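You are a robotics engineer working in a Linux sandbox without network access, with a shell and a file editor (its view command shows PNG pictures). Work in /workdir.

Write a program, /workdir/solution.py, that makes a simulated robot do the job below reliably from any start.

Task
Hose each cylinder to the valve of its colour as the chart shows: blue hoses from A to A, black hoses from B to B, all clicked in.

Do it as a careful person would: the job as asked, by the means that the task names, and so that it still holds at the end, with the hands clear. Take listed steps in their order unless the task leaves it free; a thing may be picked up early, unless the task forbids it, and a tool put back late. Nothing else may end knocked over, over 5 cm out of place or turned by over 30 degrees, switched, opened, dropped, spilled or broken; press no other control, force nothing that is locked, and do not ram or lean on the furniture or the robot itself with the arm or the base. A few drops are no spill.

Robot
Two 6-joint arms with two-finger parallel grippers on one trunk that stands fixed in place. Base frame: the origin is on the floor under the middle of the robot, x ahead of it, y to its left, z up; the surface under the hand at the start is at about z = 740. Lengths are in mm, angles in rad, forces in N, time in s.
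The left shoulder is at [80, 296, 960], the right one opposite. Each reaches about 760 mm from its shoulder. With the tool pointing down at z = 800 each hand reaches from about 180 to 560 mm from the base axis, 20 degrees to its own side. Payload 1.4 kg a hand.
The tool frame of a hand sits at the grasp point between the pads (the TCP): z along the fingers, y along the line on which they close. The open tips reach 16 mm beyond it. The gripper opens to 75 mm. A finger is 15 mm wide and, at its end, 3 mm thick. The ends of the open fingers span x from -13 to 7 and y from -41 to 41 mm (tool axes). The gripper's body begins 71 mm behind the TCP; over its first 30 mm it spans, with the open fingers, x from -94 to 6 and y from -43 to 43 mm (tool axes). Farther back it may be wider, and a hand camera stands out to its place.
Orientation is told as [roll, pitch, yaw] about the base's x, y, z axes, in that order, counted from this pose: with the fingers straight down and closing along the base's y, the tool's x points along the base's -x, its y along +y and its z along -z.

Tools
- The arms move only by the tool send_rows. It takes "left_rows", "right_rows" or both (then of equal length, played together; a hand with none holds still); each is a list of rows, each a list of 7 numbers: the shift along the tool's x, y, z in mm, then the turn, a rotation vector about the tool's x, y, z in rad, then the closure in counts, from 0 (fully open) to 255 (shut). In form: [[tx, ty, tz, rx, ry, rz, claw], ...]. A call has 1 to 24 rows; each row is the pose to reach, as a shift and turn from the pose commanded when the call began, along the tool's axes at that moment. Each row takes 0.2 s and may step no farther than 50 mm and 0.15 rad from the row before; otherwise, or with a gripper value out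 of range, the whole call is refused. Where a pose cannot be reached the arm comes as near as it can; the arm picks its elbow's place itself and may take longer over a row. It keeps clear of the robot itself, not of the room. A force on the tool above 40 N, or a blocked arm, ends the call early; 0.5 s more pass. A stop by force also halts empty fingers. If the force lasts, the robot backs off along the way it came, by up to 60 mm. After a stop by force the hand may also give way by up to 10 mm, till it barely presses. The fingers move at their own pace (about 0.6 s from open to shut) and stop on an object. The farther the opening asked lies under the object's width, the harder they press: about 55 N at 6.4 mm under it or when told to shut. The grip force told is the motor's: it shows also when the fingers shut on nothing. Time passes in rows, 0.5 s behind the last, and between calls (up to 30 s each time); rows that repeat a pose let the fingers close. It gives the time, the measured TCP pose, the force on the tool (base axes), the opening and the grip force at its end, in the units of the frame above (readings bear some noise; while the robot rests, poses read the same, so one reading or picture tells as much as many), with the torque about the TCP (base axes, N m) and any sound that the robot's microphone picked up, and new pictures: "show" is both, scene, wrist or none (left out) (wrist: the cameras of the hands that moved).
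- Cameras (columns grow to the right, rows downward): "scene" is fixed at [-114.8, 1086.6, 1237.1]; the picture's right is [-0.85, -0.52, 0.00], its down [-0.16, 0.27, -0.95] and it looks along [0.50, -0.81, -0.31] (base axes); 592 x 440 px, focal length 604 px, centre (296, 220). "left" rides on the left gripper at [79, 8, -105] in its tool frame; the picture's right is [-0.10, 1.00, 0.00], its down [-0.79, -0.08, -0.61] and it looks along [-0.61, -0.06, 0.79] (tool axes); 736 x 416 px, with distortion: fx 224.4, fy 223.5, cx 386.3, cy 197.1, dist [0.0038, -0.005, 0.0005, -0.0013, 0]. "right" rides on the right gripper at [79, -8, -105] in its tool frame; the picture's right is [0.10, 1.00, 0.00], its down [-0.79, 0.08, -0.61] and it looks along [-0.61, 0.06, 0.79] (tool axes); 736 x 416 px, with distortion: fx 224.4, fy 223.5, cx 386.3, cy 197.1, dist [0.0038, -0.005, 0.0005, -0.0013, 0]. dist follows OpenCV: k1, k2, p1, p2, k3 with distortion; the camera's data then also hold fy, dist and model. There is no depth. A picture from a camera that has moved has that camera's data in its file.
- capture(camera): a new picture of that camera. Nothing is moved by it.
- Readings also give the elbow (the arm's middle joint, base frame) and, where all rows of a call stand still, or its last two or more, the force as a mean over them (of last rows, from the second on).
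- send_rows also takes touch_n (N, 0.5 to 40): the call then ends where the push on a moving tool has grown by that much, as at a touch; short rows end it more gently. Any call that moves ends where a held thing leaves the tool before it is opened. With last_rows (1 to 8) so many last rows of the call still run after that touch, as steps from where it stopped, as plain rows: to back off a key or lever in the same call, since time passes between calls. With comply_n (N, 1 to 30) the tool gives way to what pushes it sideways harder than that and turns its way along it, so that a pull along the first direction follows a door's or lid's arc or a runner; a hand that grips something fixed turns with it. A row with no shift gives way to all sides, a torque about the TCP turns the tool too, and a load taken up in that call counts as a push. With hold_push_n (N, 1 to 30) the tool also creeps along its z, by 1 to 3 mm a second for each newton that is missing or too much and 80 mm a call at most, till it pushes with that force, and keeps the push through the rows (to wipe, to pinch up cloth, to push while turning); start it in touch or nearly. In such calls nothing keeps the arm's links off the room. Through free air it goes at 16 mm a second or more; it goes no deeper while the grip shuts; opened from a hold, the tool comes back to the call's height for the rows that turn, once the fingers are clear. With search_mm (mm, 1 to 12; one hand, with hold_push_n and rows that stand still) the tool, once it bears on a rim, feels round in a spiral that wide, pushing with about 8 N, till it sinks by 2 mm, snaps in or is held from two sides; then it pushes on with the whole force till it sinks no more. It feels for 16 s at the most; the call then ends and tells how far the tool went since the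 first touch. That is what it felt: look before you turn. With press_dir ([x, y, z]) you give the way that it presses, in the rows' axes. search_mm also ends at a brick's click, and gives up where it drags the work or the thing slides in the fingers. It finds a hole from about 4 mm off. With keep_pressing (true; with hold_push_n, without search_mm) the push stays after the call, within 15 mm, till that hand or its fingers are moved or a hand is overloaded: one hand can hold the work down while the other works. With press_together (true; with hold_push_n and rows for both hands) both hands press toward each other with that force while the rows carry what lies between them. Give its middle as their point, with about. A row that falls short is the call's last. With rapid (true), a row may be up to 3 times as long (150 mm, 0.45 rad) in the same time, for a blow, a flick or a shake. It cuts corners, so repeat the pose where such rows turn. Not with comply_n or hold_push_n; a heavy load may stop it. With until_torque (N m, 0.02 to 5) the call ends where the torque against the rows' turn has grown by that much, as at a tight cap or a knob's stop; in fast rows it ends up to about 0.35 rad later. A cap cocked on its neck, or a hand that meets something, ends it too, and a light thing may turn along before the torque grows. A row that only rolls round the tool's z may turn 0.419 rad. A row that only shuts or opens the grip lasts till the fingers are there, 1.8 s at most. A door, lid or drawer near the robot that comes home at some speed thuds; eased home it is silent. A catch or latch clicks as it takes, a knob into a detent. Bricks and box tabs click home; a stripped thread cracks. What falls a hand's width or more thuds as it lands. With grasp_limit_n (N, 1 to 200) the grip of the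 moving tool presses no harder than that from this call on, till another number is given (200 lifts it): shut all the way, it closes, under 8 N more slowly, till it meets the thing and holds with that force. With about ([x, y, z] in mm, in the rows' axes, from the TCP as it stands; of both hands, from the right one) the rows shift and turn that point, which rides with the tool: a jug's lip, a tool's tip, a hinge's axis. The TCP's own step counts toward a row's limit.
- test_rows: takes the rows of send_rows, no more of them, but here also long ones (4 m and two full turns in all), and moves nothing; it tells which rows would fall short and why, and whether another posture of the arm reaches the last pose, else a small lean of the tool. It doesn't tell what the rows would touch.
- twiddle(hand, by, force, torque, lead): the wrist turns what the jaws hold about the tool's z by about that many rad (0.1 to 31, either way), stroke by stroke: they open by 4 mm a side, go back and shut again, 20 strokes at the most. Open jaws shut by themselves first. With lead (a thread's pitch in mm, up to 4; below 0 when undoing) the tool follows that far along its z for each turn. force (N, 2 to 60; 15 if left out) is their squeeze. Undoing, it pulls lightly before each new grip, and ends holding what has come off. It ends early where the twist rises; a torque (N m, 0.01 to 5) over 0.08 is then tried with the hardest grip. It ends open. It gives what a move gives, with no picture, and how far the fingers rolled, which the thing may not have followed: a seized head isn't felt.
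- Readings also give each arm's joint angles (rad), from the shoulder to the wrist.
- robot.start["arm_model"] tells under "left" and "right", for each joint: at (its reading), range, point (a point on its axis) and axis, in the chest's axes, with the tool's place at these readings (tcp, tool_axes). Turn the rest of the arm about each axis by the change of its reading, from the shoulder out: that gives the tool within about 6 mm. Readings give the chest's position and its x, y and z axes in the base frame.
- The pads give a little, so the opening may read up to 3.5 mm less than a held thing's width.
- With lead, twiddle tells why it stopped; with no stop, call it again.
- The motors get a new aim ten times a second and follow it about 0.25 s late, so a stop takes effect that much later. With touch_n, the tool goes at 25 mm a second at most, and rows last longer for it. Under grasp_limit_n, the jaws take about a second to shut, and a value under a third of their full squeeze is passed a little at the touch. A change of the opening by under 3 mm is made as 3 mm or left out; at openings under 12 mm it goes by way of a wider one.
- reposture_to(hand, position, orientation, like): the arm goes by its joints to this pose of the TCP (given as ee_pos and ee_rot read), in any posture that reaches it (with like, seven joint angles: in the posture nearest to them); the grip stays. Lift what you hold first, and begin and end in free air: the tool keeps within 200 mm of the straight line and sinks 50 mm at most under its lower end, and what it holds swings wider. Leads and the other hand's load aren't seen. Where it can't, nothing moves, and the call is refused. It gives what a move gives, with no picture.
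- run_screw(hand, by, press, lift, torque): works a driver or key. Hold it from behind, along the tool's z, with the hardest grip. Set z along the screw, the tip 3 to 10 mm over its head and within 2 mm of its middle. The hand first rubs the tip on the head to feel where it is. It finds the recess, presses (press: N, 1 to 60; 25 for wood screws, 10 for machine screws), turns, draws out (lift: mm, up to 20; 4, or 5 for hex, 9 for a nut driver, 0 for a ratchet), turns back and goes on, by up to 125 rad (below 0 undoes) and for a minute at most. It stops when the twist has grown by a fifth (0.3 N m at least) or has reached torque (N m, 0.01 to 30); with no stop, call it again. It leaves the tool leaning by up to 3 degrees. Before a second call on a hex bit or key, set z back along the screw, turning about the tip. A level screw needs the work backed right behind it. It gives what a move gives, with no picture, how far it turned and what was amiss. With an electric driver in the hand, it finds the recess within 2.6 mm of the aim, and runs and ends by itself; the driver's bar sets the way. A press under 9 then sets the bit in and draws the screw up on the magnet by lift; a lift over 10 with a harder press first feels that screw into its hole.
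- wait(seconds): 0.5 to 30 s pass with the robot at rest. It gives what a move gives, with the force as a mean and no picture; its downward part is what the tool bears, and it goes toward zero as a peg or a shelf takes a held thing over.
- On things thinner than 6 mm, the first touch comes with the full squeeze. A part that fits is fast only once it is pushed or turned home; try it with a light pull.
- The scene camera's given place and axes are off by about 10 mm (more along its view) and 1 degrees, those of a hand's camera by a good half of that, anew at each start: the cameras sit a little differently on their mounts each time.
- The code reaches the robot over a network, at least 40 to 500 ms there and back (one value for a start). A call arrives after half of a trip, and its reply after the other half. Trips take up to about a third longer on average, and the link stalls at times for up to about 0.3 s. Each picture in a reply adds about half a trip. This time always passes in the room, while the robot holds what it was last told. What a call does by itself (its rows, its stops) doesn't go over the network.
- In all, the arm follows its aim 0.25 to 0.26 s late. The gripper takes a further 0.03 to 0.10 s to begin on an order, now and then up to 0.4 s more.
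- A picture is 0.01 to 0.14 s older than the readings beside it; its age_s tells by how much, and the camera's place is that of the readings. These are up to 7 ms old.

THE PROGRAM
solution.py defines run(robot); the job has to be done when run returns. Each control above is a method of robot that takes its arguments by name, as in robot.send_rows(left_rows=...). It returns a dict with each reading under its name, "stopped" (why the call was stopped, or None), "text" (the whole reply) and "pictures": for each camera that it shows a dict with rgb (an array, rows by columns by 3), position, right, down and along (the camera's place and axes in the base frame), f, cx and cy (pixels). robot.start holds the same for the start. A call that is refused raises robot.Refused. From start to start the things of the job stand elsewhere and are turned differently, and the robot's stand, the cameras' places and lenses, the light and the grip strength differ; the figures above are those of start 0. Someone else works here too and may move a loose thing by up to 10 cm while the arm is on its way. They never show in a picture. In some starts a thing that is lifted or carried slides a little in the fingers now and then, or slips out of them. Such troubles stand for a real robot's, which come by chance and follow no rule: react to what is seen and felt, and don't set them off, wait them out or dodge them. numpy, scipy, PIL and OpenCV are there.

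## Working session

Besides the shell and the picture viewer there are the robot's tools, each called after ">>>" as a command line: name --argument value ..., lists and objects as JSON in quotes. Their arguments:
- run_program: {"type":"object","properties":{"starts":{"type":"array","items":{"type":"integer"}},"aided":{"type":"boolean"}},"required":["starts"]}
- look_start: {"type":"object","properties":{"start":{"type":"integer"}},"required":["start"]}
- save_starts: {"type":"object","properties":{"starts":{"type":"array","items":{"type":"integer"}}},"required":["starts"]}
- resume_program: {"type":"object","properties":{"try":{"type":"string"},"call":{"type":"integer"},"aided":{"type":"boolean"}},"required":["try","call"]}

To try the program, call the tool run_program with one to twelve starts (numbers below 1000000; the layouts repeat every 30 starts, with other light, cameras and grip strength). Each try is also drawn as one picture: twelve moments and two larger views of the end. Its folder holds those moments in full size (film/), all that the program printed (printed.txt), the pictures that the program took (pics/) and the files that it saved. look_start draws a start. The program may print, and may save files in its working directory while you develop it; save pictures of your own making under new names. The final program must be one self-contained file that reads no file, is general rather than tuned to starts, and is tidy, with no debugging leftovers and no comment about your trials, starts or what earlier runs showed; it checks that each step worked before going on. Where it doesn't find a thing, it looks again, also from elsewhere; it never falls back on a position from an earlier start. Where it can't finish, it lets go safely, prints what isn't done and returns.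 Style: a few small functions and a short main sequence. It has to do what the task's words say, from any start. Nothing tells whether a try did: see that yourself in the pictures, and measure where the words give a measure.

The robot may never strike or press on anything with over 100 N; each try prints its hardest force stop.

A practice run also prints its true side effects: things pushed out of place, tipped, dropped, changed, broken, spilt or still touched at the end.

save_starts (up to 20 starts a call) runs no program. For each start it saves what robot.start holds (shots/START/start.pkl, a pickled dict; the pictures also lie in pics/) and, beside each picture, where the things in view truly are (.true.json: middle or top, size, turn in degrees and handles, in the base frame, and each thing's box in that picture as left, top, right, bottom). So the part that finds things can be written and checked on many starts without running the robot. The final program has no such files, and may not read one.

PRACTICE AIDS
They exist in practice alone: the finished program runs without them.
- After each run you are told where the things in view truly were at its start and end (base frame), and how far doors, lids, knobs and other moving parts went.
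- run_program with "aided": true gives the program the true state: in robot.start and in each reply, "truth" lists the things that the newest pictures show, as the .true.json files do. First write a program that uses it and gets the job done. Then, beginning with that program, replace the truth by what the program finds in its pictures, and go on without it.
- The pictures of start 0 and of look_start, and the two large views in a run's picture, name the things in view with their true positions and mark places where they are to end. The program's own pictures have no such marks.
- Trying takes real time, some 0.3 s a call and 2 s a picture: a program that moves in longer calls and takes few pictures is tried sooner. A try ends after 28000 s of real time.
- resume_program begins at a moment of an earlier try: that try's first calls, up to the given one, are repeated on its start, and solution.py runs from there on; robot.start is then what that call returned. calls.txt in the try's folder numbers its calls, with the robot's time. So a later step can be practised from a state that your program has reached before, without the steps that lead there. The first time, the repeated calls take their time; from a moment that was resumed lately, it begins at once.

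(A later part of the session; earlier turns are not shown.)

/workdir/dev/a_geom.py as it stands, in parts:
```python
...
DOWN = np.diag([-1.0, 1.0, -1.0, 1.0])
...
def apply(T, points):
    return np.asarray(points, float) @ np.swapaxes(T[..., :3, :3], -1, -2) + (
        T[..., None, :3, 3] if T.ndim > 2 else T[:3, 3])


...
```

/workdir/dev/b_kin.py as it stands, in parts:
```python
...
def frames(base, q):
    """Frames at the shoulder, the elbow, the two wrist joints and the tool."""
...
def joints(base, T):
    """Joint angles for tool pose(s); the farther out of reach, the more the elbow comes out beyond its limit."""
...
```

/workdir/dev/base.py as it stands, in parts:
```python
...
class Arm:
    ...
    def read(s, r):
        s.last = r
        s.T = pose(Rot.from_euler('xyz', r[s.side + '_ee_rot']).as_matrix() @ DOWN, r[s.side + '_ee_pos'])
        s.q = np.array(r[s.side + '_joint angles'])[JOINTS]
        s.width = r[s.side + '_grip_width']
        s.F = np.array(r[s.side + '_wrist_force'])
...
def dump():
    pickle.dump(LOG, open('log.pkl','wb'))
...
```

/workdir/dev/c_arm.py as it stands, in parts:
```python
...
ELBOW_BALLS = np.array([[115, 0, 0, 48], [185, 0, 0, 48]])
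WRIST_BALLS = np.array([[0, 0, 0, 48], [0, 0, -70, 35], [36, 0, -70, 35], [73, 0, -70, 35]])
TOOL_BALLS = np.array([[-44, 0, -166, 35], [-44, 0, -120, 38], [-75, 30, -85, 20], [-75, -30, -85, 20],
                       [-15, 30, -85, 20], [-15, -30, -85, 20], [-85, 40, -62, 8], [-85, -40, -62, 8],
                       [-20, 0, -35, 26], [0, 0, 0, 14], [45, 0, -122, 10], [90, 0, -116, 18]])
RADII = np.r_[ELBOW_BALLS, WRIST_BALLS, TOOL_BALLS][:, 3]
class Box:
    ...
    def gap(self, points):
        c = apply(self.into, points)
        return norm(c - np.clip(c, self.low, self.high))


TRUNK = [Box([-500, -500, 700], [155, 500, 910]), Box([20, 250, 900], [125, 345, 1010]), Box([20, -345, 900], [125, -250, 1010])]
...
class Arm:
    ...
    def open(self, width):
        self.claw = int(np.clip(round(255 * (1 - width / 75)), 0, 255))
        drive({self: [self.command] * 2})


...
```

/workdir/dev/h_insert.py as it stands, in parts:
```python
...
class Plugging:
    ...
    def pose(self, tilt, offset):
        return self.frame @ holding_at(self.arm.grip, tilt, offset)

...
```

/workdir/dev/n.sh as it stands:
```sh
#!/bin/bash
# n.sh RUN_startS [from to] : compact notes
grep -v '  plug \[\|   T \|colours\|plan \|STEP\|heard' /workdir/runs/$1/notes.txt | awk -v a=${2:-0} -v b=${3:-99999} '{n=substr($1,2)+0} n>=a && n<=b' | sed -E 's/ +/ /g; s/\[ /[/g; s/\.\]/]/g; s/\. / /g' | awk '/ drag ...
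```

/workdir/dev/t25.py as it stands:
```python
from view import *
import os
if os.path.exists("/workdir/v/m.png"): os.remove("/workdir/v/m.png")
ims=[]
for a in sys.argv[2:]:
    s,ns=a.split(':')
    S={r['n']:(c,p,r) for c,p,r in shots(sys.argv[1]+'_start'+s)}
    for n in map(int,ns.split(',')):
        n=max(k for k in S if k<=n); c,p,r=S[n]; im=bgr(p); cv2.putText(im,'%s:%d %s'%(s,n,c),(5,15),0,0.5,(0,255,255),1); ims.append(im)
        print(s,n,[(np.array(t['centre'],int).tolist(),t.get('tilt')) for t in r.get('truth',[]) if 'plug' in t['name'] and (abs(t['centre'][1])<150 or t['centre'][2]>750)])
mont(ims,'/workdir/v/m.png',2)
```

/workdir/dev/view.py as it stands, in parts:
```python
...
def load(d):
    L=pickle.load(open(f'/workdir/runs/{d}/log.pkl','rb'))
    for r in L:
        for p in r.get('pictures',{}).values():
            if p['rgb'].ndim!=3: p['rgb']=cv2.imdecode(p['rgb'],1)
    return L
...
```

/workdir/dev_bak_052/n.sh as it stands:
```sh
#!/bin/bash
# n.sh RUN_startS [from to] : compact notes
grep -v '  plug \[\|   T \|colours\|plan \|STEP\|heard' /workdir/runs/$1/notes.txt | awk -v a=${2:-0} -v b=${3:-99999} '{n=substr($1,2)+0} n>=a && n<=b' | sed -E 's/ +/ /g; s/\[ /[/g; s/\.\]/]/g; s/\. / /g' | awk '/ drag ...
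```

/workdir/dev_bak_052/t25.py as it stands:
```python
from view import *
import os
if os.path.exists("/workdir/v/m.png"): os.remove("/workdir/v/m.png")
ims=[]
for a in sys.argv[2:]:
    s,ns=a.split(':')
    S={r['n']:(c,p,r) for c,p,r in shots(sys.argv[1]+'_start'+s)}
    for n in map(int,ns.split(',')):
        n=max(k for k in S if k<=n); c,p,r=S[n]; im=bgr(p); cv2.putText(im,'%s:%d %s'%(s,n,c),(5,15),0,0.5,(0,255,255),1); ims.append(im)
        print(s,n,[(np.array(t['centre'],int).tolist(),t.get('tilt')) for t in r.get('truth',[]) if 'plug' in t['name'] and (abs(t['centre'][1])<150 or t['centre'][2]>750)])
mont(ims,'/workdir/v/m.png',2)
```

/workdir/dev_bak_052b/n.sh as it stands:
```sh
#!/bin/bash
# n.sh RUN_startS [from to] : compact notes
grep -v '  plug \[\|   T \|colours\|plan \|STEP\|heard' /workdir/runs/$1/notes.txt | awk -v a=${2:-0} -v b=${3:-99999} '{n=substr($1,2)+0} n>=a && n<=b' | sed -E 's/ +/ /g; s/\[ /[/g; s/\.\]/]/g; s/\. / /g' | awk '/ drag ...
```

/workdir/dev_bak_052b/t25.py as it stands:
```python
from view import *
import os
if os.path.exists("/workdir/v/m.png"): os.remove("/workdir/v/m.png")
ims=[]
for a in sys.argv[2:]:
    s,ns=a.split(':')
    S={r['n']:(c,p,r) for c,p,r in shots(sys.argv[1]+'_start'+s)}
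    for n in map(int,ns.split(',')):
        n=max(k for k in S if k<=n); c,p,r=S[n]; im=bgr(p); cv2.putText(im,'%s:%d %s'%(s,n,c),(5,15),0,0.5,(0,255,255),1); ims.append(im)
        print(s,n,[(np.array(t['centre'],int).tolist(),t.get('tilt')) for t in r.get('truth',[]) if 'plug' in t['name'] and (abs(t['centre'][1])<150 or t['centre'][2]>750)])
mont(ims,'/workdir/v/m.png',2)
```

```bash
cd /workdir/dev; cat > t90.py <<'E'
# boundary poses where the robot refused to meet its body
from view import *
import re,os
G={'dbg':dbg,'keep':keep}
for f in 'a_geom b_kin'.split(): exec(open(f+'.py').read(),G)
globals().update(G)
out=[]
for d in sorted(glob.glob('/workdir/runs/04[5-9]*')+glob.glob('/workdir/runs/05*')):
    if not os.path.exists(d+'/notes.txt') or "robot's body" not in open(d+'/notes.txt').read(): continue
    L=pickle.load(open(d+'/log.pkl','rb'))
    for r in L:
        if r.get('call')=='send_rows' and "robot's body" in r['text']:
            side=re.search(r'(left|right) hand out of reach',r['text']).group(1)
            base=np.array(L[0]['arm_model'][side]['point'][0])*[1,1,0]+r['chest position']
            T=pose(Rotation.from_euler('xyz',r[side+'_ee_rot']).as_matrix(),r[side+'_ee_pos'])@DOWN
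            q=joints(base,T); el,wr=frames(base,q)[1:3]
            B=np.concatenate([apply(el,ELBOW_BALLS[:,:3]),apply(wr,WRIST_BALLS[:,:3]),apply(T,TOOL_BALLS[:,:3])])
            x=B[:,0]-RADII; o=np.argsort(x[1:])[:2]+1
            out.append((os.path.basename(d),r['n'],side,T,q,base))
            key=(os.path.basename(d),side,tuple((T[:3,3]/12).round()))
            if key in globals().setdefault('seen',set()): continue
            seen.add(key)
            print(os.path.basename(d)[:3]+':'+d.split('start')[1],r['n'],side[0],T[:3,3].round(),'yaw %.0f lean %.0f'%(np.degrees(np.arctan2(T[1,2],T[0,2])),np.degrees(np.arccos(-T[2,2]))),*['b%d%s'%(i,B[i].round().astype(int).tolist())+'r%d'%RADII[i] for i in o])
pickle.dump(out,open('/workdir/v/body.pkl','wb'))
E
python3 t90.py | cut -c1-150 | head -60; ls /workdir/runs | tail -3; ls /workdir/start0/pics
```

```text
053_start137
053_start71
053_start92
000_left.json
000_left.png
000_right.json
000_right.png
000_scene.json
000_scene.pngTraceback (most recent call last):
  File "/workdir/dev/t90.py", line 17, in <module>
    B=np.concatenate([apply(el,ELBOW_BALLS[:,:3]),apply(wr,WRIST_BALLS[:,:3]),apply(T,TOOL_BALLS[:,:3])])
                               ^^^^^^^^^^^
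NameError: name 'ELBOW_BALLS' is not defined
```

View /workdir/start0/pics/000_scene.png

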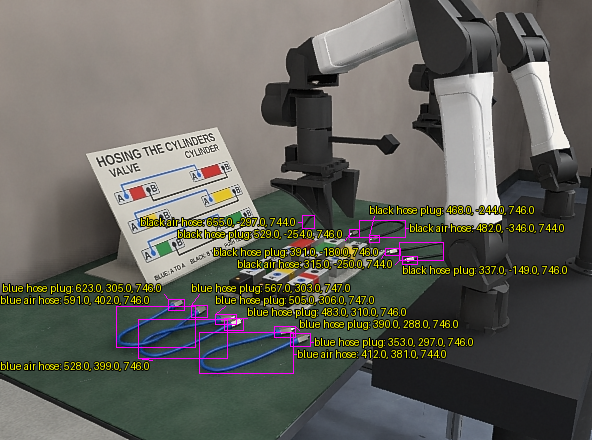

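```bash
cd /workdir/dev; sed -i "s/'a_geom b_kin'/'a_geom b_kin c_arm'/" t90.py; python3 t90.py | cut -c1-150 | head -70
```

```text
046:96 772 l [389. 107. 794.] yaw -41 lean 52 b1[234, 213, 1039]r48 b2[260, 200, 978]r48
047:68 591 r [201. -51. 868.] yaw 65 lean 18 b1[160, -133, 1141]r48 b17[138, -154, 952]r18
047:92 360 l [229. -19. 781.] yaw -97 lean 49 b1[182, 141, 1040]r48 b2[200, 117, 979]r48
047:92 376 l [203.  58. 862.] yaw -65 lean 17 b1[161, 133, 1137]r48 b17[148, 164, 947]r18
047:92 382 l [212. -11. 777.] yaw -100 lean 49 b1[178, 144, 1039]r48 b2[195, 121, 978]r48
049:102 520 l [435. 186. 810.] yaw -7 lean 60 b1[232, 233, 1031]r48 b2[253, 224, 968]r48
049:68 602 l [332. 151. 794.] yaw -60 lean 56 b1[204, 266, 1040]r48 b2[225, 261, 976]r48
049:68 637 l [322. 176. 796.] yaw -60 lean 56 b1[193, 283, 1045]r48 b2[216, 280, 981]r48
049:68 703 l [204.  60. 865.] yaw -65 lean 17 b1[160, 139, 1138]r48 b17[147, 167, 948]r18
049:71 526 l [208. 150. 773.] yaw 84 lean 31 b1[198, 34, 1014]r48 b11[174, 94, 837]r20
049:92 621 l [336.  43. 810.] yaw -51 lean 59 b1[193, 190, 1035]r48 b2[211, 176, 972]r48
049:92 623 l [333.  44. 811.] yaw -50 lean 63 b1[187, 194, 1024]r48 b2[200, 184, 959]r48
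049:92 625 l [331.  42. 803.] yaw -51 lean 54 b1[197, 183, 1043]r48 b2[219, 164, 982]r48
049:92 656 l [338.  39. 812.] yaw -51 lean 53 b1[200, 181, 1050]r48 b2[224, 160, 991]r48
049:92 660 l [330.  45. 802.] yaw -51 lean 57 b1[192, 189, 1034]r48 b2[210, 174, 971]r48
049:92 894 l [ 206. -134.  792.] yaw 174 lean 4 b1[195, -118, 1044]r48 b13[164, -216, 857]r8
052:113 1097 r [304.  26. 824.] yaw -8 lean 40 b1[187, -55, 1086]r48 b2[212, -8, 1045]r48
052:74 318 l [202.  56. 867.] yaw -66 lean 19 b1[156, 140, 1139]r48 b17[147, 165, 948]r18
052:92 797 r [ 197. -269.  843.] yaw 89 lean 57 b17[167, -413, 835]r18 b10[172, -327, 909]r20
052:92 994 l [210.  -6. 776.] yaw -115 lean 47 b1[202, 130, 1046]r48 b13[162, 5, 878]r8
052:92 996 l [210. -10. 775.] yaw -114 lean 48 b1[202, 129, 1044]r48 b13[163, 2, 877]r8
053:121 827 l [272.  49. 785.] yaw -48 lean 23 b17[176, 134, 858]r18 b1[212, 127, 1073]r48
053:121 895 l [387.  52. 800.] yaw -41 lean 57 b1[229, 181, 1029]r48 b2[250, 165, 967]r48
053:127 321 l [203.  58. 868.] yaw -68 lean 17 b1[159, 133, 1141]r48 b2[189, 82, 1110]r48
053:127 330 l [207. -10. 779.] yaw -135 lean 43 b13[165, 5, 882]r8 b9[188, 14, 892]r20
053:127 562 l [218. -19. 781.] yaw -123 lean 40 b13[163, -5, 878]r8 b9[185, 6, 890]r20
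053:127 673 r [199. -76. 870.] yaw 59 lean 15 b1[160, -145, 1143]r48 b17[131, -170, 959]r18
053:127 675 r [199. -76. 870.] yaw 59 lean 15 b1[161, -145, 1143]r48 b17[131, -171, 959]r18
053:127 784 r [342. -58. 794.] yaw 61 lean 56 b1[220, -202, 1032]r48 b2[241, -189, 969]r48
053:130 63 l [202.  64. 866.] yaw -60 lean 17 b1[158, 140, 1139]r48 b17[139, 166, 950]r18
053:130 210 r [210.   8. 775.] yaw 129 lean 45 b12[166, -8, 878]r8 b8[189, -19, 887]r20
053:136 122 l [220.  42. 778.] yaw -86 lean 41 b1[160, 175, 1052]r48 b2[179, 152, 991]r48
053:136 152 l [216.  37. 772.] yaw -101 lean 43 b1[181, 167, 1048]r48 b2[201, 145, 988]r48
053:136 221 l [212.  39. 778.] yaw -94 lean 44 b1[168, 176, 1049]r48 b2[187, 154, 989]r48
053:136 302 r [192. -60. 802.] yaw -113 lean 26 b17[180, -87, 946]r18 b10[185, -1, 872]r20
053:136 327 r [229. -52. 773.] yaw 153 lean 27 b12[169, -59, 868]r8 b8[191, -60, 883]r20
053:136 669 r [209.  -6. 777.] yaw 123 lean 44 b12[164, -15, 880]r8 b8[185, -28, 890]r20
053:136 684 r [201. -69. 869.] yaw 62 lean 15 b1[161, -140, 1142]r48 b17[139, -169, 957]r18
053:136 714 r [202. -64. 865.] yaw 62 lean 16 b1[162, -136, 1139]r48 b17[140, -165, 953]r18
053:136 724 r [206.  -8. 774.] yaw 119 lean 45 b12[163, -13, 878]r8 b1[208, -130, 1048]r48
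053:92 330 l [202.  54. 867.] yaw -62 lean 19 b1[154, 138, 1139]r48 b17[144, 163, 947]r18
053:92 337 l [210. -12. 775.] yaw -130 lean 45 b13[165, 8, 876]r8 b9[188, 18, 886]r20
053:92 774 l [210. -12. 777.] yaw -123 lean 47 b13[164, 6, 878]r8 b9[186, 19, 887]r20
```

```bash
cd /workdir/dev; cat > t91.py <<'E'
from view import *
G={'dbg':dbg,'keep':keep}
for f in 'a_geom b_kin c_arm'.split(): exec(open(f+'.py').read(),G)
globals().update(G)
out=pickle.load(open('/workdir/v/body.pkl','rb')); seen=set()
for d,n,side,T,q,base in out:
    key=(d,side,tuple((T[:3,3]/12).round()))
    if key in seen: continue
    seen.add(key)
    el,wr=frames(base,q)[1:3]
    B=np.concatenate([apply(el,ELBOW_BALLS[:,:3]),apply(wr,WRIST_BALLS[:,:3]),apply(T,TOOL_BALLS[:,:3])])
    g=np.min([b.gap(B) for b in TRUNK],0)-RADII
    if g.min()<7: continue
    print(d[:3]+':'+d.split('start')[1],n,side[0],T[:3,3].round(),q.round(2),'gap %.0f b%d'%(g.min(),g.argmin()), 'elbow',el[:3,3].round())
E
python3 t91.py; python3 - <<'E'
import pickle
L=pickle.load(open('/workdir/runs/053_start136/log.pkl','rb'))
print(L[0]['arm_model']['left'])
for r in L:
    if r.get('n') in (123,) and r.get('call')=='send_rows': print(r['text'])
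E
```

```text
046:96 772 l [389. 107. 794.] [-0.47  0.37  0.76 -2.02 -0.19 -0.15] gap 71 b1 elbow [ 163.  248. 1206.]
047:68 591 r [201. -51. 868.] [ 1.03  0.04  0.43 -0.77  0.03 -0.05] gap 24 b17 elbow [  75. -275. 1224.]
047:92 376 l [203.  58. 862.] [-1.03  0.05  0.45 -0.78 -0.03 -0.04] gap 19 b17 elbow [  77.  273. 1224.]
049:102 520 l [435. 186. 810.] [-0.37  0.39  0.82 -2.25  0.22  0.15] gap 62 b1 elbow [ 171.  256. 1204.]
049:68 602 l [332. 151. 794.] [-0.23  0.26  0.98 -2.03 -0.65 -0.53] gap 37 b1 elbow [ 146.  280. 1215.]
049:68 637 l [322. 176. 796.] [-0.13  0.2   1.03 -1.96 -0.71 -0.63] gap 29 b1 elbow [ 132.  291. 1219.]
049:68 703 l [204.  60. 865.] [-1.02  0.02  0.46 -0.79 -0.04 -0.04] gap 20 b17 elbow [  74.  278. 1224.]
049:92 621 l [336.  43. 810.] [-0.69  0.34  0.88 -2.24 -0.17 -0.12] gap 36 b2 elbow [ 144.  231. 1209.]
049:92 623 l [333.  44. 811.] [-0.69  0.39  0.93 -2.42 -0.16 -0.11] gap 18 b2 elbow [ 153.  223. 1204.]
049:92 625 l [331.  42. 803.] [-0.71  0.32  0.82 -2.06 -0.15 -0.11] gap 48 b2 elbow [ 138.  233. 1211.]
049:92 656 l [338.  39. 812.] [-0.71  0.29  0.78 -2.   -0.15 -0.13] gap 59 b2 elbow [ 133.  238. 1213.]
049:92 660 l [330.  45. 802.] [-0.7   0.35  0.88 -2.21 -0.16 -0.11] gap 34 b2 elbow [ 144.  229. 1208.]
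052:113 1097 r [304.  26. 824.] [ 1.09  0.43  0.23 -0.93 -0.65 -1.82] gap 13 b17 elbow [ 120. -185. 1200.]
052:74 318 l [202.  56. 867.] [-1.03  0.01  0.47 -0.8  -0.04 -0.05] gap 20 b17 elbow [  72.  281. 1224.]
053:121 895 l [387.  52. 800.] [-0.62  0.45  0.72 -2.16 -0.09 -0.03] gap 63 b2 elbow [ 169.  223. 1198.]
053:127 321 l [203.  58. 868.] [-1.04  0.03  0.43 -0.76 -0.04 -0.16] gap 25 b17 elbow [  74.  275. 1224.]
053:127 673 r [199. -76. 870.] [ 1.   -0.01  0.46 -0.71  0.01 -0.08] gap 25 b14 elbow [  70. -285. 1224.]
053:127 675 r [199. -76. 870.] [ 0.99 -0.    0.46 -0.71  0.01 -0.08] gap 26 b14 elbow [  70. -284. 1224.]
053:127 784 r [342. -58. 794.] [ 0.55  0.39  0.81 -2.11  0.42  0.22] gap 56 b2 elbow [ 162. -237. 1204.]
053:130 63 l [202.  64. 866.] [-1.02  0.01  0.47 -0.77 -0.01  0.02] gap 22 b17 elbow [  72.  281. 1224.]
053:136 302 r [192. -60. 802.] [ 1.09  0.81 -0.21 -0.15 -0.03  0.05] gap 10 b10 elbow [ 157. -112. 1142.]
053:136 684 r [201. -69. 869.] [ 1.01  0.01  0.45 -0.73  0.02 -0.02] gap 27 b14 elbow [  72. -280. 1224.]
053:136 714 r [202. -64. 865.] [ 1.01  0.03  0.44 -0.75  0.02 -0.02] gap 25 b17 elbow [  75. -276. 1224.]
053:92 330 l [202.  54. 867.] [-1.05  0.01  0.46 -0.81 -0.01 -0.03] gap 19 b17 elbow [  72.  280. 1224.]
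{'at': [0.10664, 0.01292, 0.0, 1.92126, 1.22836, 1.5612, 0.10437], 'range': [[-2.58309, 3.01942], [-1.53589, 2.05949], [0.0, 0.0], [0.03491, 3.05433], [-1.53589, 1.53589], [0.03491, 3.10669], [-2.05949, 2.05949]], 'point': [[60.0, 300.0, -40.9], [79.9, 297.8, 0.0], [79.9, 297.8, 0.0], [83.3, 297.5, 264.0], [332.2, 270.8, 233.0], [369.9, 266.8, 158.2], [329.9, 270.8, 123.7]], 'axis': [[0.0, 0.0, -1.0], [0.1064, 0.9943, 0.0], [0.0, 0.0, 0.0], [0.1064, 0.9943, 0.0], [0.1064, 0.9943, 0.0], [0.9941, -0.1064, -0.0209], [0.0218, 0.0073, 0.9997]], 'slides': [False, False, False, False, False, False, False], 'tcp': [283.0, 269.9, -6.3], 'tool_axes': [[-0.9998, 0.0022, 0.0218], [0.002, 1.0, -0.0073], [-0.0218, -0.0073, -0.9997]]}
t: 259.5
left_ee_pos: [220.3, 42.1, 777.5]
left_ee_rot: [0.182, -0.698, -1.777]
left_wrist_force: [0.3, -0.5, -0.3]
left_torque: [0.02, 0.02, -0.03]
left_grip_width: 32.3
left_grasp_force: 0.0
left_joint angles: [0.895, 0.223, 0.0, 2.702, -0.407, 1.189, -0.691]
left_elbow: [109.1, 238.9, 1216.9]
left hand out of reach, approached as far as the arm can: row 1 (row 1: the arm would meet the robot's body; short by 4.0 mm and 0.052 rad)
right_ee_pos: [268.0, -49.0, 798.3]
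right_ee_rot: [0.094, -0.956, 1.49]
right_wrist_force: [-0.8, 0.5, 0.1]
right_torque: [-0.03, 0.04, -0.03]
right_grip_width: 13.6
right_grasp_force: 52.9
right_joint angles: [0.578, 0.291, 0.0, 2.608, -0.393, 0.794, -0.695]
right_elbow: [139.8, -248.1, 1212.9]
left joints allow a turn about the tool's z of: [0.0, -0.524]
chest position: [0.0, 0.1, 959.9]
chest axes: [[1.0, 0.0, 0.0], [0.0, 1.0, 0.0], [0.0, 0.0, 1.0]]
```

```bash
cd /workdir/dev; cat > t92.py <<'E'
from view import *
import re,os
G={'dbg':dbg,'keep':keep}
for f in 'a_geom b_kin c_arm'.split(): exec(open(f+'.py').read(),G)
globals().update(G)
def gaps(T,base):
    q=joints(base,T); el,wr=frames(base,q)[1:3]
    B=np.concatenate([apply(el,ELBOW_BALLS[:,:3]),apply(wr,WRIST_BALLS[:,:3]),apply(T,TOOL_BALLS[:,:3])])
    return np.min([b.gap(B) for b in TRUNK],0)-RADII,B
out=pickle.load(open('/workdir/v/body.pkl','rb')); seen=set()
for d,n,side,T,q,base in out:
    key=(d,side,tuple((T[:3,3]/12).round()))
    if key in seen: continue
    seen.add(key); g,B=gaps(T,base); o=np.argsort(g)[:3]
    if g.min()<28: print(d[:3]+':'+d.split('start')[1],n,side[0],T[:3,3].round(),*['b%d %.0f%s'%(i,g[i],B[i].astype(int).tolist()) for i in o])
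ok=[]
for d in sorted(glob.glob('/workdir/runs/05[23]*')):
    L=pickle.load(open(d+'/log.pkl','rb'))
    for r in L:
        if r.get('call')=='send_rows' and "out of reach" not in r['text']:
            for side in('left','right'):
                if side+'_rows' in r['kw']:
                    base=np.array(L[0]['arm_model'][side]['point'][0])*[1,1,0]+r['chest position']
                    T=pose(Rotation.from_euler('xyz',r[side+'_ee_rot']).as_matrix(),r[side+'_ee_pos'])@DOWN
                    if T[0,3]<330: ok.append(gaps(T,base))
g=np.array([o[0] for o in ok]); B=np.array([o[1] for o in ok])
for i in range(len(RADII)):
    k=np.argsort(g[:,i])[:3]
    if g[k[0],i]<30: print('ok b%d'%i,*['%.0f%s'%(g[j,i],B[j,i].astype(int).tolist()) for j in k])
E
python3 t92.py
```

```text
047:68 591 r [201. -51. 868.] b17 24[137, -154, 951] b14 26[206, -44, 907] b10 28[172, -46, 955]
047:92 360 l [229. -19. 781.] b13 5[168, -12, 875] b9 8[182, 8, 885] b11 28[202, 43, 842]
047:92 376 l [203.  58. 862.] b17 19[147, 164, 947] b11 22[173, 53, 948] b14 27[207, 50, 901]
047:92 382 l [212. -11. 777.] b13 -2[161, -8, 877] b9 1[176, 12, 886] b11 15[189, 50, 841]
049:68 703 l [204.  60. 865.] b17 20[146, 166, 948] b11 25[173, 56, 950] b14 28[208, 53, 903]
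049:71 526 l [208. 150. 773.] b11 -1[174, 94, 836] b9 2[176, 42, 806] b13 5[168, 45, 780]
049:92 623 l [333.  44. 811.] b2 18[199, 183, 959] b1 37[187, 194, 1024] b0 58[174, 204, 1092]
049:92 894 l [ 206. -134.  792.] b13 1[163, -215, 856] b9 1[176, -206, 879] b11 6[181, -146, 879]
052:113 1097 r [304.  26. 824.] b17 13[185, 100, 868] b16 39[204, 68, 895] b6 57[221, 9, 973]
052:74 318 l [202.  56. 867.] b17 20[146, 165, 947] b14 25[205, 49, 906] b11 26[170, 54, 952]
052:92 797 r [ 197. -269.  843.] b17 -6[167, -412, 834] b10 -3[172, -327, 908] b16 16[181, -394, 873]
052:92 994 l [210.  -6. 776.] b13 -1[162, 5, 877] b9 7[181, 21, 886] b11 29[203, 56, 843]
052:92 996 l [210. -10. 775.] b13 -0[162, 2, 876] b9 7[182, 18, 885] b11 29[204, 53, 841]
053:121 827 l [272.  49. 785.] b17 3[176, 134, 857] b16 43[207, 109, 880] b11 66[241, 41, 870]
053:127 321 l [203.  58. 868.] b17 25[159, 169, 952] b14 25[206, 49, 906] b11 26[170, 56, 953]
053:127 330 l [207. -10. 779.] b13 2[164, 5, 882] b9 13[188, 14, 891] b14 32[213, -2, 817]
053:127 562 l [218. -19. 781.] b13 0[163, -5, 877] b9 10[184, 6, 890] b14 39[219, -10, 820]
053:127 673 r [199. -76. 870.] b14 25[206, -68, 909] b15 30[199, -75, 870] b10 30[173, -64, 957]
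053:127 675 r [199. -76. 870.] b14 26[206, -68, 908] b10 30[173, -65, 956] b15 30[199, -76, 869]
053:130 63 l [202.  64. 866.] b17 22[138, 166, 950] b11 25[171, 57, 951] b14 26[207, 56, 905]
053:130 210 r [210.   8. 775.] b12 3[166, -8, 877] b8 14[188, -19, 887] b14 35[215, 0, 813]
053:136 122 l [220.  42. 778.] b9 -0[174, 44, 885] b13 2[164, 22, 873] b11 9[184, 89, 847]
053:136 152 l [216.  37. 772.] b13 -0[162, 32, 870] b9 3[177, 51, 881] b11 20[194, 92, 841]
053:136 221 l [212.  39. 778.] b13 1[164, 27, 878] b9 2[176, 48, 888] b11 10[184, 91, 847]
053:136 302 r [192. -60. 802.] b10 10[185, 0, 871] b15 23[192, -59, 802] b14 25[205, -29, 824]
053:136 327 r [229. -52. 773.] b12 6[169, -59, 867] b8 16[191, -60, 883] b9 47[222, -8, 881]
053:136 669 r [209.  -6. 777.] b12 1[164, -14, 879] b8 10[185, -28, 889] b14 33[214, -14, 816]
053:136 684 r [201. -69. 869.] b14 27[207, -60, 907] b17 29[139, -168, 956] b10 29[173, -60, 955]
053:136 714 r [202. -64. 865.] b17 25[140, -164, 952] b10 26[174, -56, 951] b14 27[208, -56, 904]
053:136 724 r [206.  -8. 774.] b12 0[163, -13, 877] b8 8[183, -28, 886] b10 29[204, -65, 844]
053:92 330 l [202.  54. 867.] b17 19[143, 162, 947] b14 24[205, 47, 906] b11 24[168, 52, 951]
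053:92 337 l [210. -12. 775.] b13 2[165, 7, 875] b9 13[187, 18, 885] b14 35[215, -2, 813]
053:92 774 l [210. -12. 777.] b13 1[164, 6, 878] b9 11[185, 19, 887] b14 34[214, 0, 815]
ok b1 5[155, -218, 1039] 8[153, -218, 1045] 8[157, 214, 1039]
ok b2 10[191, 334, 954] 10[191, 334, 954] 11[213, -234, 917]
ok b3 14[204, 33, 884] 15[204, 33, 885] 16[206, 102, 914]
ok b4 30[219, 4, 870] 30[220, 4, 871] 34[223, 9, 878]
ok b6 13[203, 34, 880] 14[203, 35, 881] 16[206, 40, 886]
ok b7 11[204, 117, 906] 14[206, 56, 840] 14[206, 87, 894]
ok b8 5[179, -80, 909] 5[180, -81, 909] 5[180, -86, 908]
ok b9 -1[174, 44, 884] -1[174, 44, 883] -1[174, 45, 887]
ok b10 -2[172, -327, 908] -2[173, -134, 904] -0[174, -120, 859]
ok b11 -2[172, 104, 864] 3[177, 86, 902] 3[178, 98, 821]
ok b12 -1[162, -13, 881] -1[162, -13, 881] 0[163, 4, 878]
ok b13 -1[162, 24, 876] -1[162, 24, 875] -0[162, 29, 871]
ok b14 21[202, 59, 840] 22[203, -289, 877] 23[204, 47, 907]
ok b15 22[190, -63, 799] 22[191, -62, 799] 27[195, -255, 917]
ok b16 16[181, -395, 872] 30[195, -201, 875] 32[196, -187, 830]
ok b17 -6[167, -413, 833] 2[119, 353, 1028] 9[182, 132, 862]
```

```bash
cd /workdir/dev; W=260 ./n.sh 053_start137 44 300 | grep -v recall; W=200 ./n.sh 053_start133 540 600| grep -v recall; python3 t25.py 053 137:229,231,244,257 133:565,567
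```

```text
[55 112s] pick right [331 -196 747] clutter 0 0 miss [-1.4 0.8 -3.8] 13.7 [-2.8 0.4 1.7]
[68 149s] standing [(0.84, [289.0, -38.0, 741.0])]
[68 149s] lifted 2.28
[73 158s] take left [295.5 -19.2 740.4] axis [0.087 0.025 -0.996] miss [-1.33 0.91 0.48 -0 -0 -0 ] 13.4
[77 163s] top q0.48[-2 -1] q0.64[-0.2 -1.2]
[83 171s] land left [10 -1.4 6.2] [0 0 0 0 0 0] q0.37[-2 -1] 13.4 8 
[95 185s] drag left 59 hole 3.0 [9.4 -2.8 -2.4] ..3.. 4.5:[7.2 -0.9 -3 ] 5.0:[7.2 -0.9 -3.1] press 6.0 side 1.2 upright 3.2
[108 201s] land left [5 0.2 2.5] [15.5 -2.1 7 ] [13.6 0.3 10.7] [7.2 -0.6 5.7] [0 -0.01 0.01 -0.01 0 0 ] q0.37[-2 -1] 13.2 8 
[136 228s] drag left 59 hole 3.0 [7.6 -0.5 -4.1] ..11.. 9.5:[7 -0.2 -4.5] 10.0:[7 -0.2 -4.5] press 8.0 side 0.7 upright 1.6
[143 237s] land left [9.3 0.9 7.4] [0 -0.01 0.01 -0.01 0 0 ] q0.36[-2.3 -1.5] 13.2 0 PORT NOT SEEN
[153 246s] drag left 59 hole -0.2 [7.3 -0.5 -0.8] ..3.. 4.2:[-6.8 1.3 -2.9] 4.2:[-9.5 1 -3 ] press 7.0 side -0.1 upright 1.0
[160 257s] land left [9.9 -0.9 8.3] [0 -0.01 0.01 -0.01 0 0 ] q0.30[-2 -1.5] 13.2 8 
[168 267s] drag left 59 hole 3.0 [4.2 -3 -3 ] ..1.. 4.2:[3.9 -1.3 -3.1] 4.8:[3.9 -1.3 -3.1] press 7.0 side 0.1 upright 0.1
[179 281s] land left [3.5 -0.5 3.9] [15.5 0.6 7.2] [12.4 -0.6 8.9] [-0 -0.01 0.01 -0.01 -0 0 ] q0.37[-2.3 -1.7] 13.2 8 
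[185 287s] drag left 59 hole 3.0 [10.6 -4.1 -2.5] ..1.. 3.5:[1.5 4.2 -2.8] 3.5:[-4.1 -2.8 -2.8] press 4.0 side 0.5 upright 1.4
[220 332s] MISHAP a plug did not go into its port
[231 358s] standing [(0.82, [300.0, -22.0, 741.0])]
[231 358s] lifted 1.94
[231 358s] MISHAP the free plug is out of reach
[244 388s] standing [(0.83, [293.0, -22.0, 741.0])]
[244 388s] lifted 2.87
[244 388s] MISHAP the free plug is out of reach
[257 418s] standing [(0.82, [302.0, -22.0, 741.0]), (0.68, [326.0, 7.0, 741.0])]
[257 418s] lifted 2.05
[257 418s] MISHAP the free plug is out of reach
[276 463s] pick right [307 -226 747] clutter 0 0 miss [-1.8 0.7 0 ] 13.7 [-0.7 -0.7 2 ]
[288 494s] standing [(0.88, [348.0, -7.0, 741.0])]
[288 494s] lifted 2.38
[294 504s] take left [350.4 -12.8 741.2] axis [-0.297 0.192 -0.935] miss [-1.21 1.05 -0.5 0 0 0 ] 13.2
[298 508s] top q0.51[-0.5 1 ] q0.61[-0.5 -1.2]
[554 835s] pick right [256 -256 747] clutter 0 0 miss [-1.3 0.4 -2.3] 13.6 [0.3 1 1 ]
[557 847s] TIGHT travel right 23.73 25
[567 872s] standing [(0.82, [288.0, -32.0, 741.0])]
[567 872s] lifted 0.04
[567 872s] MISHAP the free plug is out of reach
[580 902s] standing [(0.85, [302.0, -1.0, 741.0]), (0.79, [290.0, -34.0, 741.0])]
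[580 902s] lifted 1.93
[587 913s] take left [300.9 -4.5 740.4] axis [0.177 0.191 -0.965] miss [-0.02 0.23 0.29 -0 0 -0 ] 13.3
[591 920s] top q0.51[-1.8 0.5] q0.59[-1.2 -1 ]
[599 931s] land left [6.4 -1.9 4.9] [9.3 -1.1 5.4] [0 0 -0 -0.01 -0 -0 ] q0.54[-1.8 0.2] 13.3 2 
137 229 [([368, -41, 792], 0), ([310, 2, 758], 11)]
137 231 [([368, -41, 792], 0), ([310, 2, 758], 11)]
137 244 [([368, -42, 792], 0), ([311, 1, 758], 12)]
137 257 [([368, -41, 791], 0), ([312, 3, 758], 12)]
133 565 [([556, 144, 788], 3), ([500, 5, 788], 3), ([556, 6, 788], 5), ([444, 144, 787], 3), ([500, -89, 789], 3), ([556, 91, 788], 6), ([444, -89, 788], 4), ([500, 92, 787], 1)]
133 567 [([556, 144, 788], 3), ([500, 5, 788], 3), ([556, 6, 788], 5), ([444, 144, 787], 3), ([500, -89, 789], 3), ([556, 91, 788], 6), ([444, -89, 788], 4), ([500, 92, 787], 1)]
```

View /workdir/v/m.png

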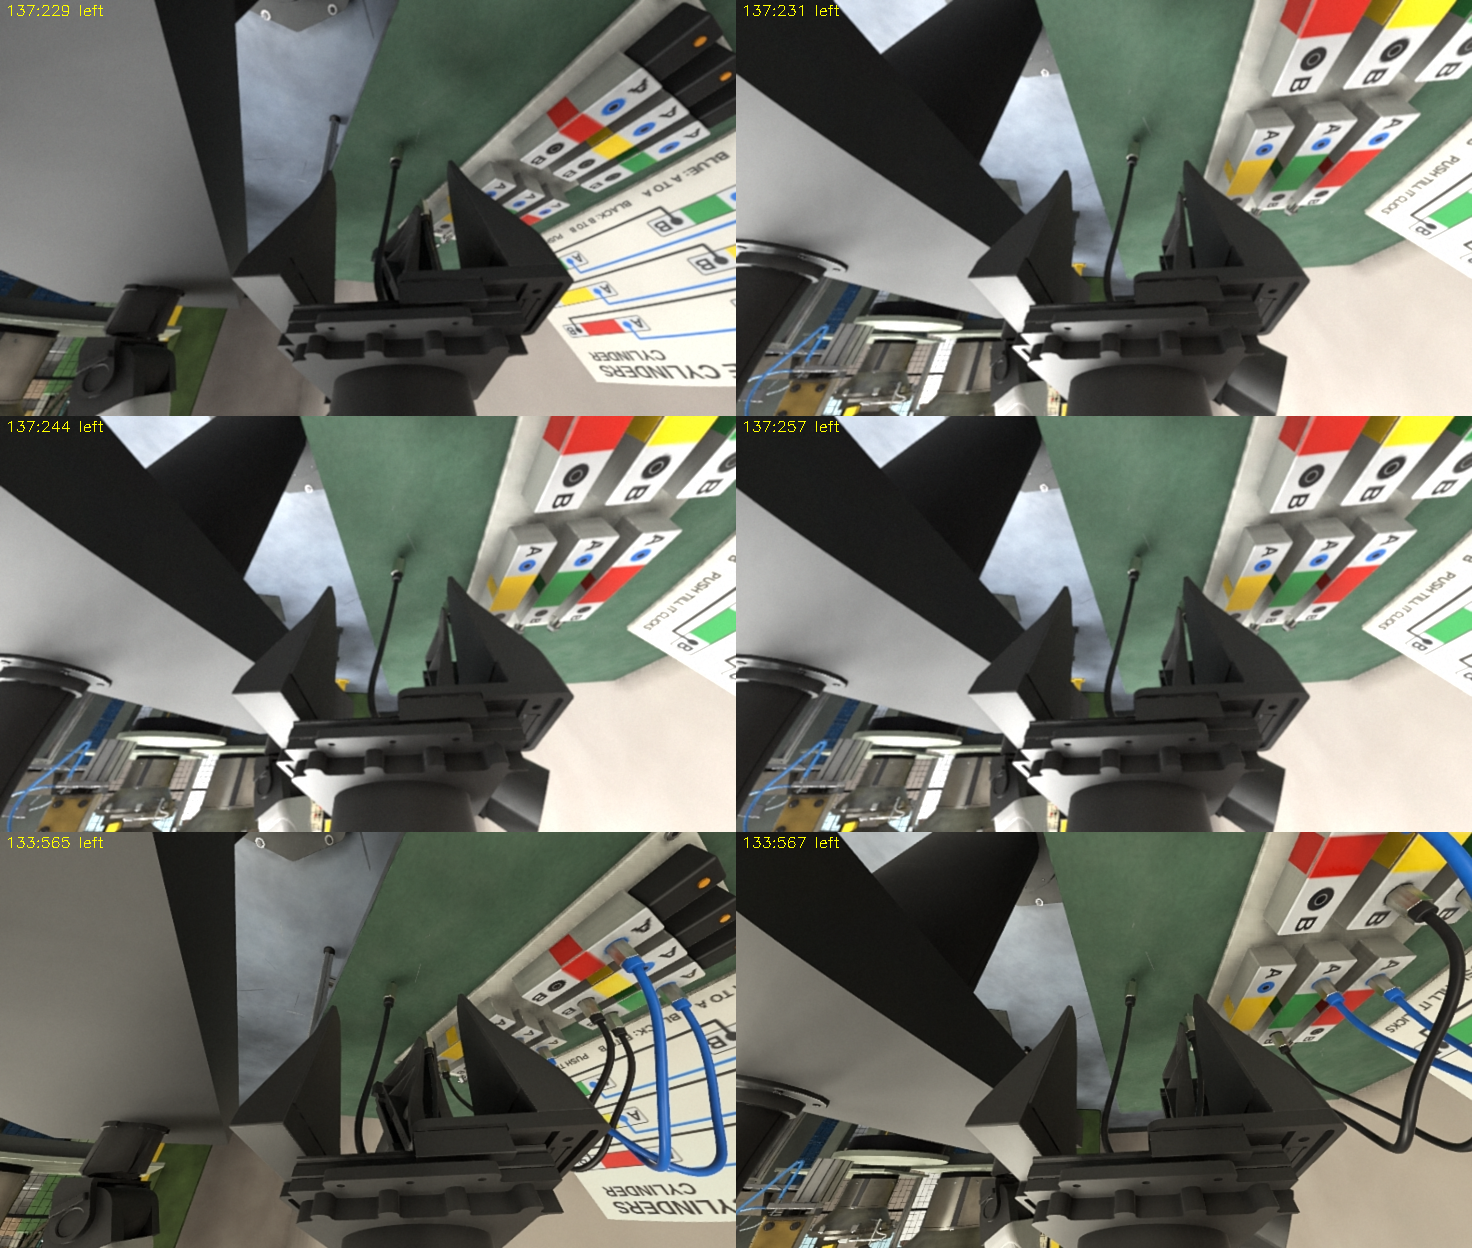

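```bash
cd /workdir/dev; cat t76.py; echo ------; cat t77.py; echo -----; cat t62.py
```

```text
# offline: standing fits with weak and strong prior against the truth
from t42 import *
import re
exec(open('g_take.py').read(),G); globals().update(G)
np.set_printoptions(precision=1)
rows=[]
for d in sorted(glob.glob('/workdir/runs/%s_*'%sys.argv[1])):
    d=d.split('/')[-1]
    if len(sys.argv)>2 and d.split('start')[1] not in sys.argv[2:]: continue
    L,arms,plate=setup(d); notes=open('/workdir/runs/%s/notes.txt'%d).read()
    cols={int(m[1]):m[2] for m in re.finditer(r'\[(\d+) \d+s\] STEP \(.*?\) (\w+)',notes)}
    looks=[r for r in L if r.get('tag')=='look' and r['what']=='stand']
    truth={r['n']:r['truth'] for r in L if r.get('truth')}
    for i in range(0,len(looks)-2):
        tri=looks[i:i+3]
        if tri[2]['n']-tri[0]['n']>6 or (i and tri[0]['n']-looks[i-1]['n']<4): continue
        col=cols[max(k for k in cols if k<=tri[0]['n'])]
        vs=[view_at(L,arms,r['n']+1) for r in tri]; arm=vs[0][0]; views=[v for _,v in vs]
        T=[t for r in tri for t in truth.get(r['n']+1,[]) if t['name']==col+' hose plug' and t['centre'][2]<775 and t['tilt']<88]
        rows.append(dict(d=d,n=tri[0]['n'],col=col,sign=arm.sign,views=[(dict(rgb=np.uint8(v.rgb),K=v.K,dist=v.dist,T=v.T)) for v in views],spot=tri[0]['spot'],truth=T,other=arm.other.tool,place=plate.place))
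pickle.dump(rows,open('/workdir/v/stands.pkl','wb')); print(len(rows))
print([ (t['centre'],t['tilt'],t['yaw']) for t in rows[0]['truth']], rows[0]['truth'][0])
------
from t42 import *
exec(open('g_take.py').read(),G); globals().update(G)
np.set_printoptions(precision=1)
rows=pickle.load(open('/workdir/v/stands.pkl','rb'))
def mk(v):
    w=View(dict(rgb=v['rgb'],f=1,cx=0,cy=0),v['T']); w.K=v['K']; w.dist=v['dist']; return w
def lifted(plug): return plug[2, 3] - plug_at(0, 0, 0, np.arccos(np.clip(-plug[2, 0], -1, 1)))[2, 3]
out=[]
for r in rows:
    views=[mk(v) for v in r['views']]; maps=[materials(v,r['col']) for v in views]; s=r['sign']
    found=find_plugs(views,maps,r['spot']+[0,15*s,0],65,np.radians([5,15,25,35]),0.65)
    T=[t for t in r['truth'] if norm(np.array(t['centre'][:2])-r['spot'][:2])<110]
    tt=T[-1]['tilt'] if T else None
    if not found: print(r['d'][9:],r['n'],'none',tt); continue
    res=[]
    for sig in (0.01,0.1):
        pr=lambda p:[lifted(p)/1.2,(s*p[1,0]-STANDING_TILT)/(sig if s*p[1,0]>STANDING_TILT else 0.01)]
        p=refine_plug(views,maps,refine_plug(views,maps,found[0][1],pr,40),pr,40); res.append(p)
    out.append((r['d'],r['n'],tt,found[0][0],res))
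    if abs(s*res[1][1,0]-STANDING_TILT)>0.04:
        print(r['d'][9:],r['n'],r['col'],'true',tt,'score %.2f'%found[0][0],'grid %.0f'%np.degrees(np.arccos(-found[0][1][2,0])),*['| %.0f y%.2f x%.2f lift %.1f'%(np.degrees(np.arccos(-p[2,0])),s*p[1,0],p[0,0],lifted(p)) for p in res])
pickle.dump(out,open('/workdir/v/standfit.pkl','wb'))
ok=[o for o in out if o[2] is not None and o[2]<=17]
for k in (0,1): print(k,'tilt err',np.percentile([np.degrees(np.arccos(-o[4][k][2,0]))-o[2] for o in ok],[0,5,25,50,75,95,100]),'lift',np.percentile([lifted(o[4][k]) for o in ok],[0,5,50,95,100]))
print('score',np.percentile([o[3] for o in ok],[0,5,25,50]))
-----
# per plug_in attempt: taker's width, estimate vs truth, first seat, pulses
import pickle,sys,glob,re,numpy as np
np.set_printoptions(precision=1,suppress=True)
for d in sorted(glob.glob('/workdir/runs/%s_*'%sys.argv[1])):
    if len(sys.argv)>3 and d.split('start')[1] not in sys.argv[3:]: continue
    L=pickle.load(open(d+'/log.pkl','rb'))
    truth={r['n']:r['truth'] for r in L if r.get('truth')}
    rows=[]; cur=None; D=0
    for l in open(d+'/notes.txt'):
        m=re.match(r'\[(\d+) \d+s\] (.*)',l)
        if not m: continue
        w=m[2].replace('[',' ').replace(']',' ').split(); n=int(m[1])
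        if w[0]=='STEP':
            h=re.search(r'\(.*?\)',m[2]).group().replace(' ','')
            if cur and h!=cur['h']: cur=None
        if w[0]=='DONE': D=0
        if w[0]=='pinch': D+=1
        if w[0]=='lifted': lifted=float(w[1])
        if w[0]=='take':
            tip=np.array(w[2:5],float); ax=np.array(w[6:9],float); c=tip-19*ax
            k=max((k for k in truth if k<n),default=None)
            t=min((t for t in truth[k] if 'plug' in t['name']),key=lambda t:np.linalg.norm(t['centre']-c)) if k else dict(centre=c,tilt=0,yaw=0)
            cur=dict(h=h,n=n,side=w[1],w=float(w[-1]),e=c-t['centre'],tilt=t['tilt'],yaw=t['yaw'],est=np.degrees(np.arccos(-ax[2])),ax=ax,D=D,lifted=lifted,p='',seat=None,oor=0); rows.append(cur)
        if cur and w[0]=='drag' and w[1]==cur['side'] and cur['seat'] is None: cur['seat']=w[4:7]
        if cur and w[0]=='pulse': cur['p']+=(w[1][0].upper() if w[1]==cur['side'] else w[1][0])+('*' if w[-1]=='True' else '')
        if cur and 'out of reach' in l: cur['oor']+=1
    for r in rows:
        good=r['p'].count('*')==2 and len(r['p'])<=5
        if sys.argv[2]=='all' or good==(sys.argv[2]=='good'):
            print(d.split('start')[1],r['n'],r['h'],'D%d'%r['D'],r['side'][0],r['w'],'e',r['e'].round().astype(int),'tilt',r['tilt'],'est %.0f'%r['est'],'lift %.1f'%r['lifted'],'seat',r['seat'] and ' '.join(r['seat']),r['p'][:16],'OOR%d'%r['oor'] if r['oor'] else '')
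```

```bash
cd /workdir/dev; time python3 t76.py 053 | cut -c1-400; time python3 t77.py; python3 t62.py 053 bad | cut -c1-130
```

```text
107
[([305.0, -11.0, 758.0], 13, 171.0), ([305.0, -11.0, 758.0], 13, 171.0), ([305.0, -11.0, 758.0], 13, 171.0)] {'name': 'black hose plug', 'centre': [305.0, -11.0, 758.0], 'size': [15.0, 13.0, 38.0], 'yaw': 171.0, 'tilt': 13, 'foot_top_z': [738.0, 779.0]}
133 562 black true None score 0.82 grid 35 | 11 y-0.18 x0.07 lift 0.0 | 11 y-0.18 x0.07 lift 0.0
136 427 none 11
136 440 none 10
137 63 black true 14 score 0.84 grid 35 | 5 y0.03 x0.09 lift 2.3 | 5 y0.03 x0.09 lift 2.3
137 226 black true 11 score 0.82 grid 35 | 16 y-0.23 x0.14 lift 1.9 | 16 y-0.23 x0.14 lift 1.9
137 239 black true 12 score 0.83 grid 35 | 11 y-0.17 x-0.08 lift 2.9 | 11 y-0.17 x-0.08 lift 2.9
137 252 black true 12 score 0.82 grid 35 | 7 y-0.10 x0.06 lift 2.1 | 7 y-0.10 x0.06 lift 2.1
71 92 none None
71 107 none 11
71 120 none None
71 179 black true 15 score 0.78 grid 25 | 15 y0.19 x-0.17 lift 0.9 | 17 y0.25 x-0.16 lift 0.9
71 595 blue true 38 score 0.89 grid 35 | 41 y-0.30 x0.59 lift 3.2 | 42 y-0.30 x0.60 lift 3.7
71 608 blue true 38 score 0.86 grid 35 | 42 y-0.31 x0.59 lift 2.0 | 44 y-0.24 x0.65 lift 2.4
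71 790 black true 15 score 0.72 grid 35 | 17 y0.19 x0.22 lift -9.1 | 64 y0.82 x0.37 lift -0.8
71 803 black true 12 score 0.76 grid 25 | 11 y0.19 x0.01 lift -2.3 | 14 y0.24 x0.03 lift -2.3
0 tilt err [-8.7 -1.2  0.4  1.2  1.9  3.3  4.8] lift [-9.1 -1.2  1.5  3.7  7.7]
1 tilt err [-8.7 -1.   0.5  1.2  2.   3.7 48.9] lift [-2.3 -0.6  1.5  3.7  7.7]
score [0.7 0.8 0.8 0.9]
113 660 (1,11) D1 l 11.9 e [-93 -47 -30] tilt 4 est 25 lift 1.7 seat -5.0 9.9 -0.3 LLLLL*r* 
113 826 (4,2) D1 r 13.8 e [-17   3   1] tilt 18 est 20 lift 4.1 seat -2.4 7.8 1.8 RRR*l* 
120 754 (4,2) D1 r 13.7 e [-7 -1  1] tilt 15 est 16 lift 0.1 seat -2.9 9.4 0.1  
120 997 (4,2) D1 r 12.1 e [-7 -3  1] tilt 13 est 14 lift 0.8 seat -5.0 9.4 0.9 RRRRRR*l* 
121 198 (8,6) D0 r 13.5 e [-1 -5  2] tilt 14 est 14 lift 2.1 seat -4.0 8.4 2.3 R*llll* 
121 582 (0,10) D0 r 13.5 e [-1 -7  1] tilt 11 est 15 lift 2.0 seat -4.9 9.5 1.6 RRRRR*l* 
121 752 (1,11) D2 l 11.7 e [-1 -5  2] tilt 14 est 14 lift 1.1 seat -5.0 9.3 -1.1 LLL*r* OOR2
123 623 (1,11) D1 l 13.4 e [-132 -109  -28] tilt 2 est 15 lift 1.4 seat -4.2 9.8 1.7  
123 801 (1,11) D1 l 13.4 e [-62  47 -35] tilt 2 est 16 lift 1.4 seat -5.0 10.1 -0.7 LLLLLLLLLLLLLLLL 
123 1019 (1,11) D1 l 13.4 e [-136  -91  -28] tilt 3 est 21 lift 2.0 seat -5.0 9.4 0.2 LL 
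124 679 (4,2) D0 r 13.3 e [-7 -3  1] tilt 14 est 15 lift 2.8 seat -2.8 9.2 -2. RRRRRRR 
127 333 (5,3) D1 l 10.7 e [1 6 0] tilt 13 est 16 lift 1.1 seat None  OOR26
130 212 (8,6) D1 r 11.8 e [-4 -2  0] tilt 15 est 15 lift 0.1 seat -3.1 4.9 0.5 RRRRR*l* 
130 447 (4,2) D0 r 11.8 e [-2 -3  1] tilt 12 est 14 lift 0.7 seat -3.5 7.8 0.4 RRRRR*l* 
130 788 (1,11) D2 l 11.8 e [-2  0  2] tilt 12 est 13 lift 1.5 seat -3.3 9.5 -0.5 LLLLL*r* 
133 587 (1,11) D1 l 13.3 e [-146   81  -29] tilt 4 est 15 lift 1.9 seat -3.4 11.3 -1. LLL*r* 
136 130 (9,7) D2 l 0.0 e [11 -5  1] tilt 15 est 14 lift 1.4 seat None  OOR3
136 155 (9,7) D2 l 0.0 e [13 -6  1] tilt 13 est 14 lift -0.1 seat None  OOR3
136 179 (9,7) D2 l 0.0 e [11 -6  1] tilt 12 est 13 lift -0.5 seat None  OOR7
136 228 (9,7) D2 l 0.0 e [11 -4  0] tilt 10 est 11 lift -0.4 seat None  OOR7
136 256 (9,7) D2 l 0.0 e [10 -6  1] tilt 13 est 13 lift 1.7 seat None  OOR3
136 282 (9,7) D2 l 0.0 e [11 -3  1] tilt 13 est 13 lift 1.5 seat None  OOR8
136 417 (9,7) D6 l 0.0 e [ 4  3 -1] tilt 10 est 12 lift 7.7 seat None  
136 672 (8,6) D2 r 0.0 e [11 -6  1] tilt 14 est 16 lift 0.2 seat None  OOR5
136 700 (8,6) D2 r 0.0 e [10 -6  1] tilt 12 est 15 lift 0.4 seat None  OOR4
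136 727 (8,6) D2 r 0.0 e [10 -6  1] tilt 13 est 15 lift -0.4 seat None  
136 772 (8,6) D2 r 13.1 e [11 -7  1] tilt 18 est 17 lift -1.5 seat -4.1 11.5 -3.2 RRRR*l* 
137 73 (9,7) D0 l 13.4 e [-12  -7   1] tilt 14 est 5 lift 2.3 seat 3.0 9.4 -2.8  OOR3
137 294 (9,7) D0 l 13.2 e [-11  -2   2] tilt 25 est 21 lift 2.4 seat 1.3 9.6 -1.6 LLL*r* 
71 76 (9,7) D0 l 13.1 e [-13   5   2] tilt 12 est 13 lift 3.1 seat None  
71 374 (8,6) D0 r 0.0 e [ 7 -5  3] tilt 37 est 19 lift 0.8 seat None  OOR10
71 780 (5,3) D1 l 0.0 e [-11  22   1] tilt 14 est 13 lift -0.4 seat None  OOR1
71 813 (5,3) D1 l 0.0 e [-10  21   1] tilt 12 est 14 lift -2.3 seat None  
92 776 (1,11) D1 l 11.9 e [-3  3  1] tilt 12 est 14 lift 1.7 seat -3.6 10.7 -0.1 LLLLL*r* 
real	0m16.735s
user	0m15.604s
sys	0m1.212s

real	1m1.415s
user	1m34.643s
sys	0m0.311s
```

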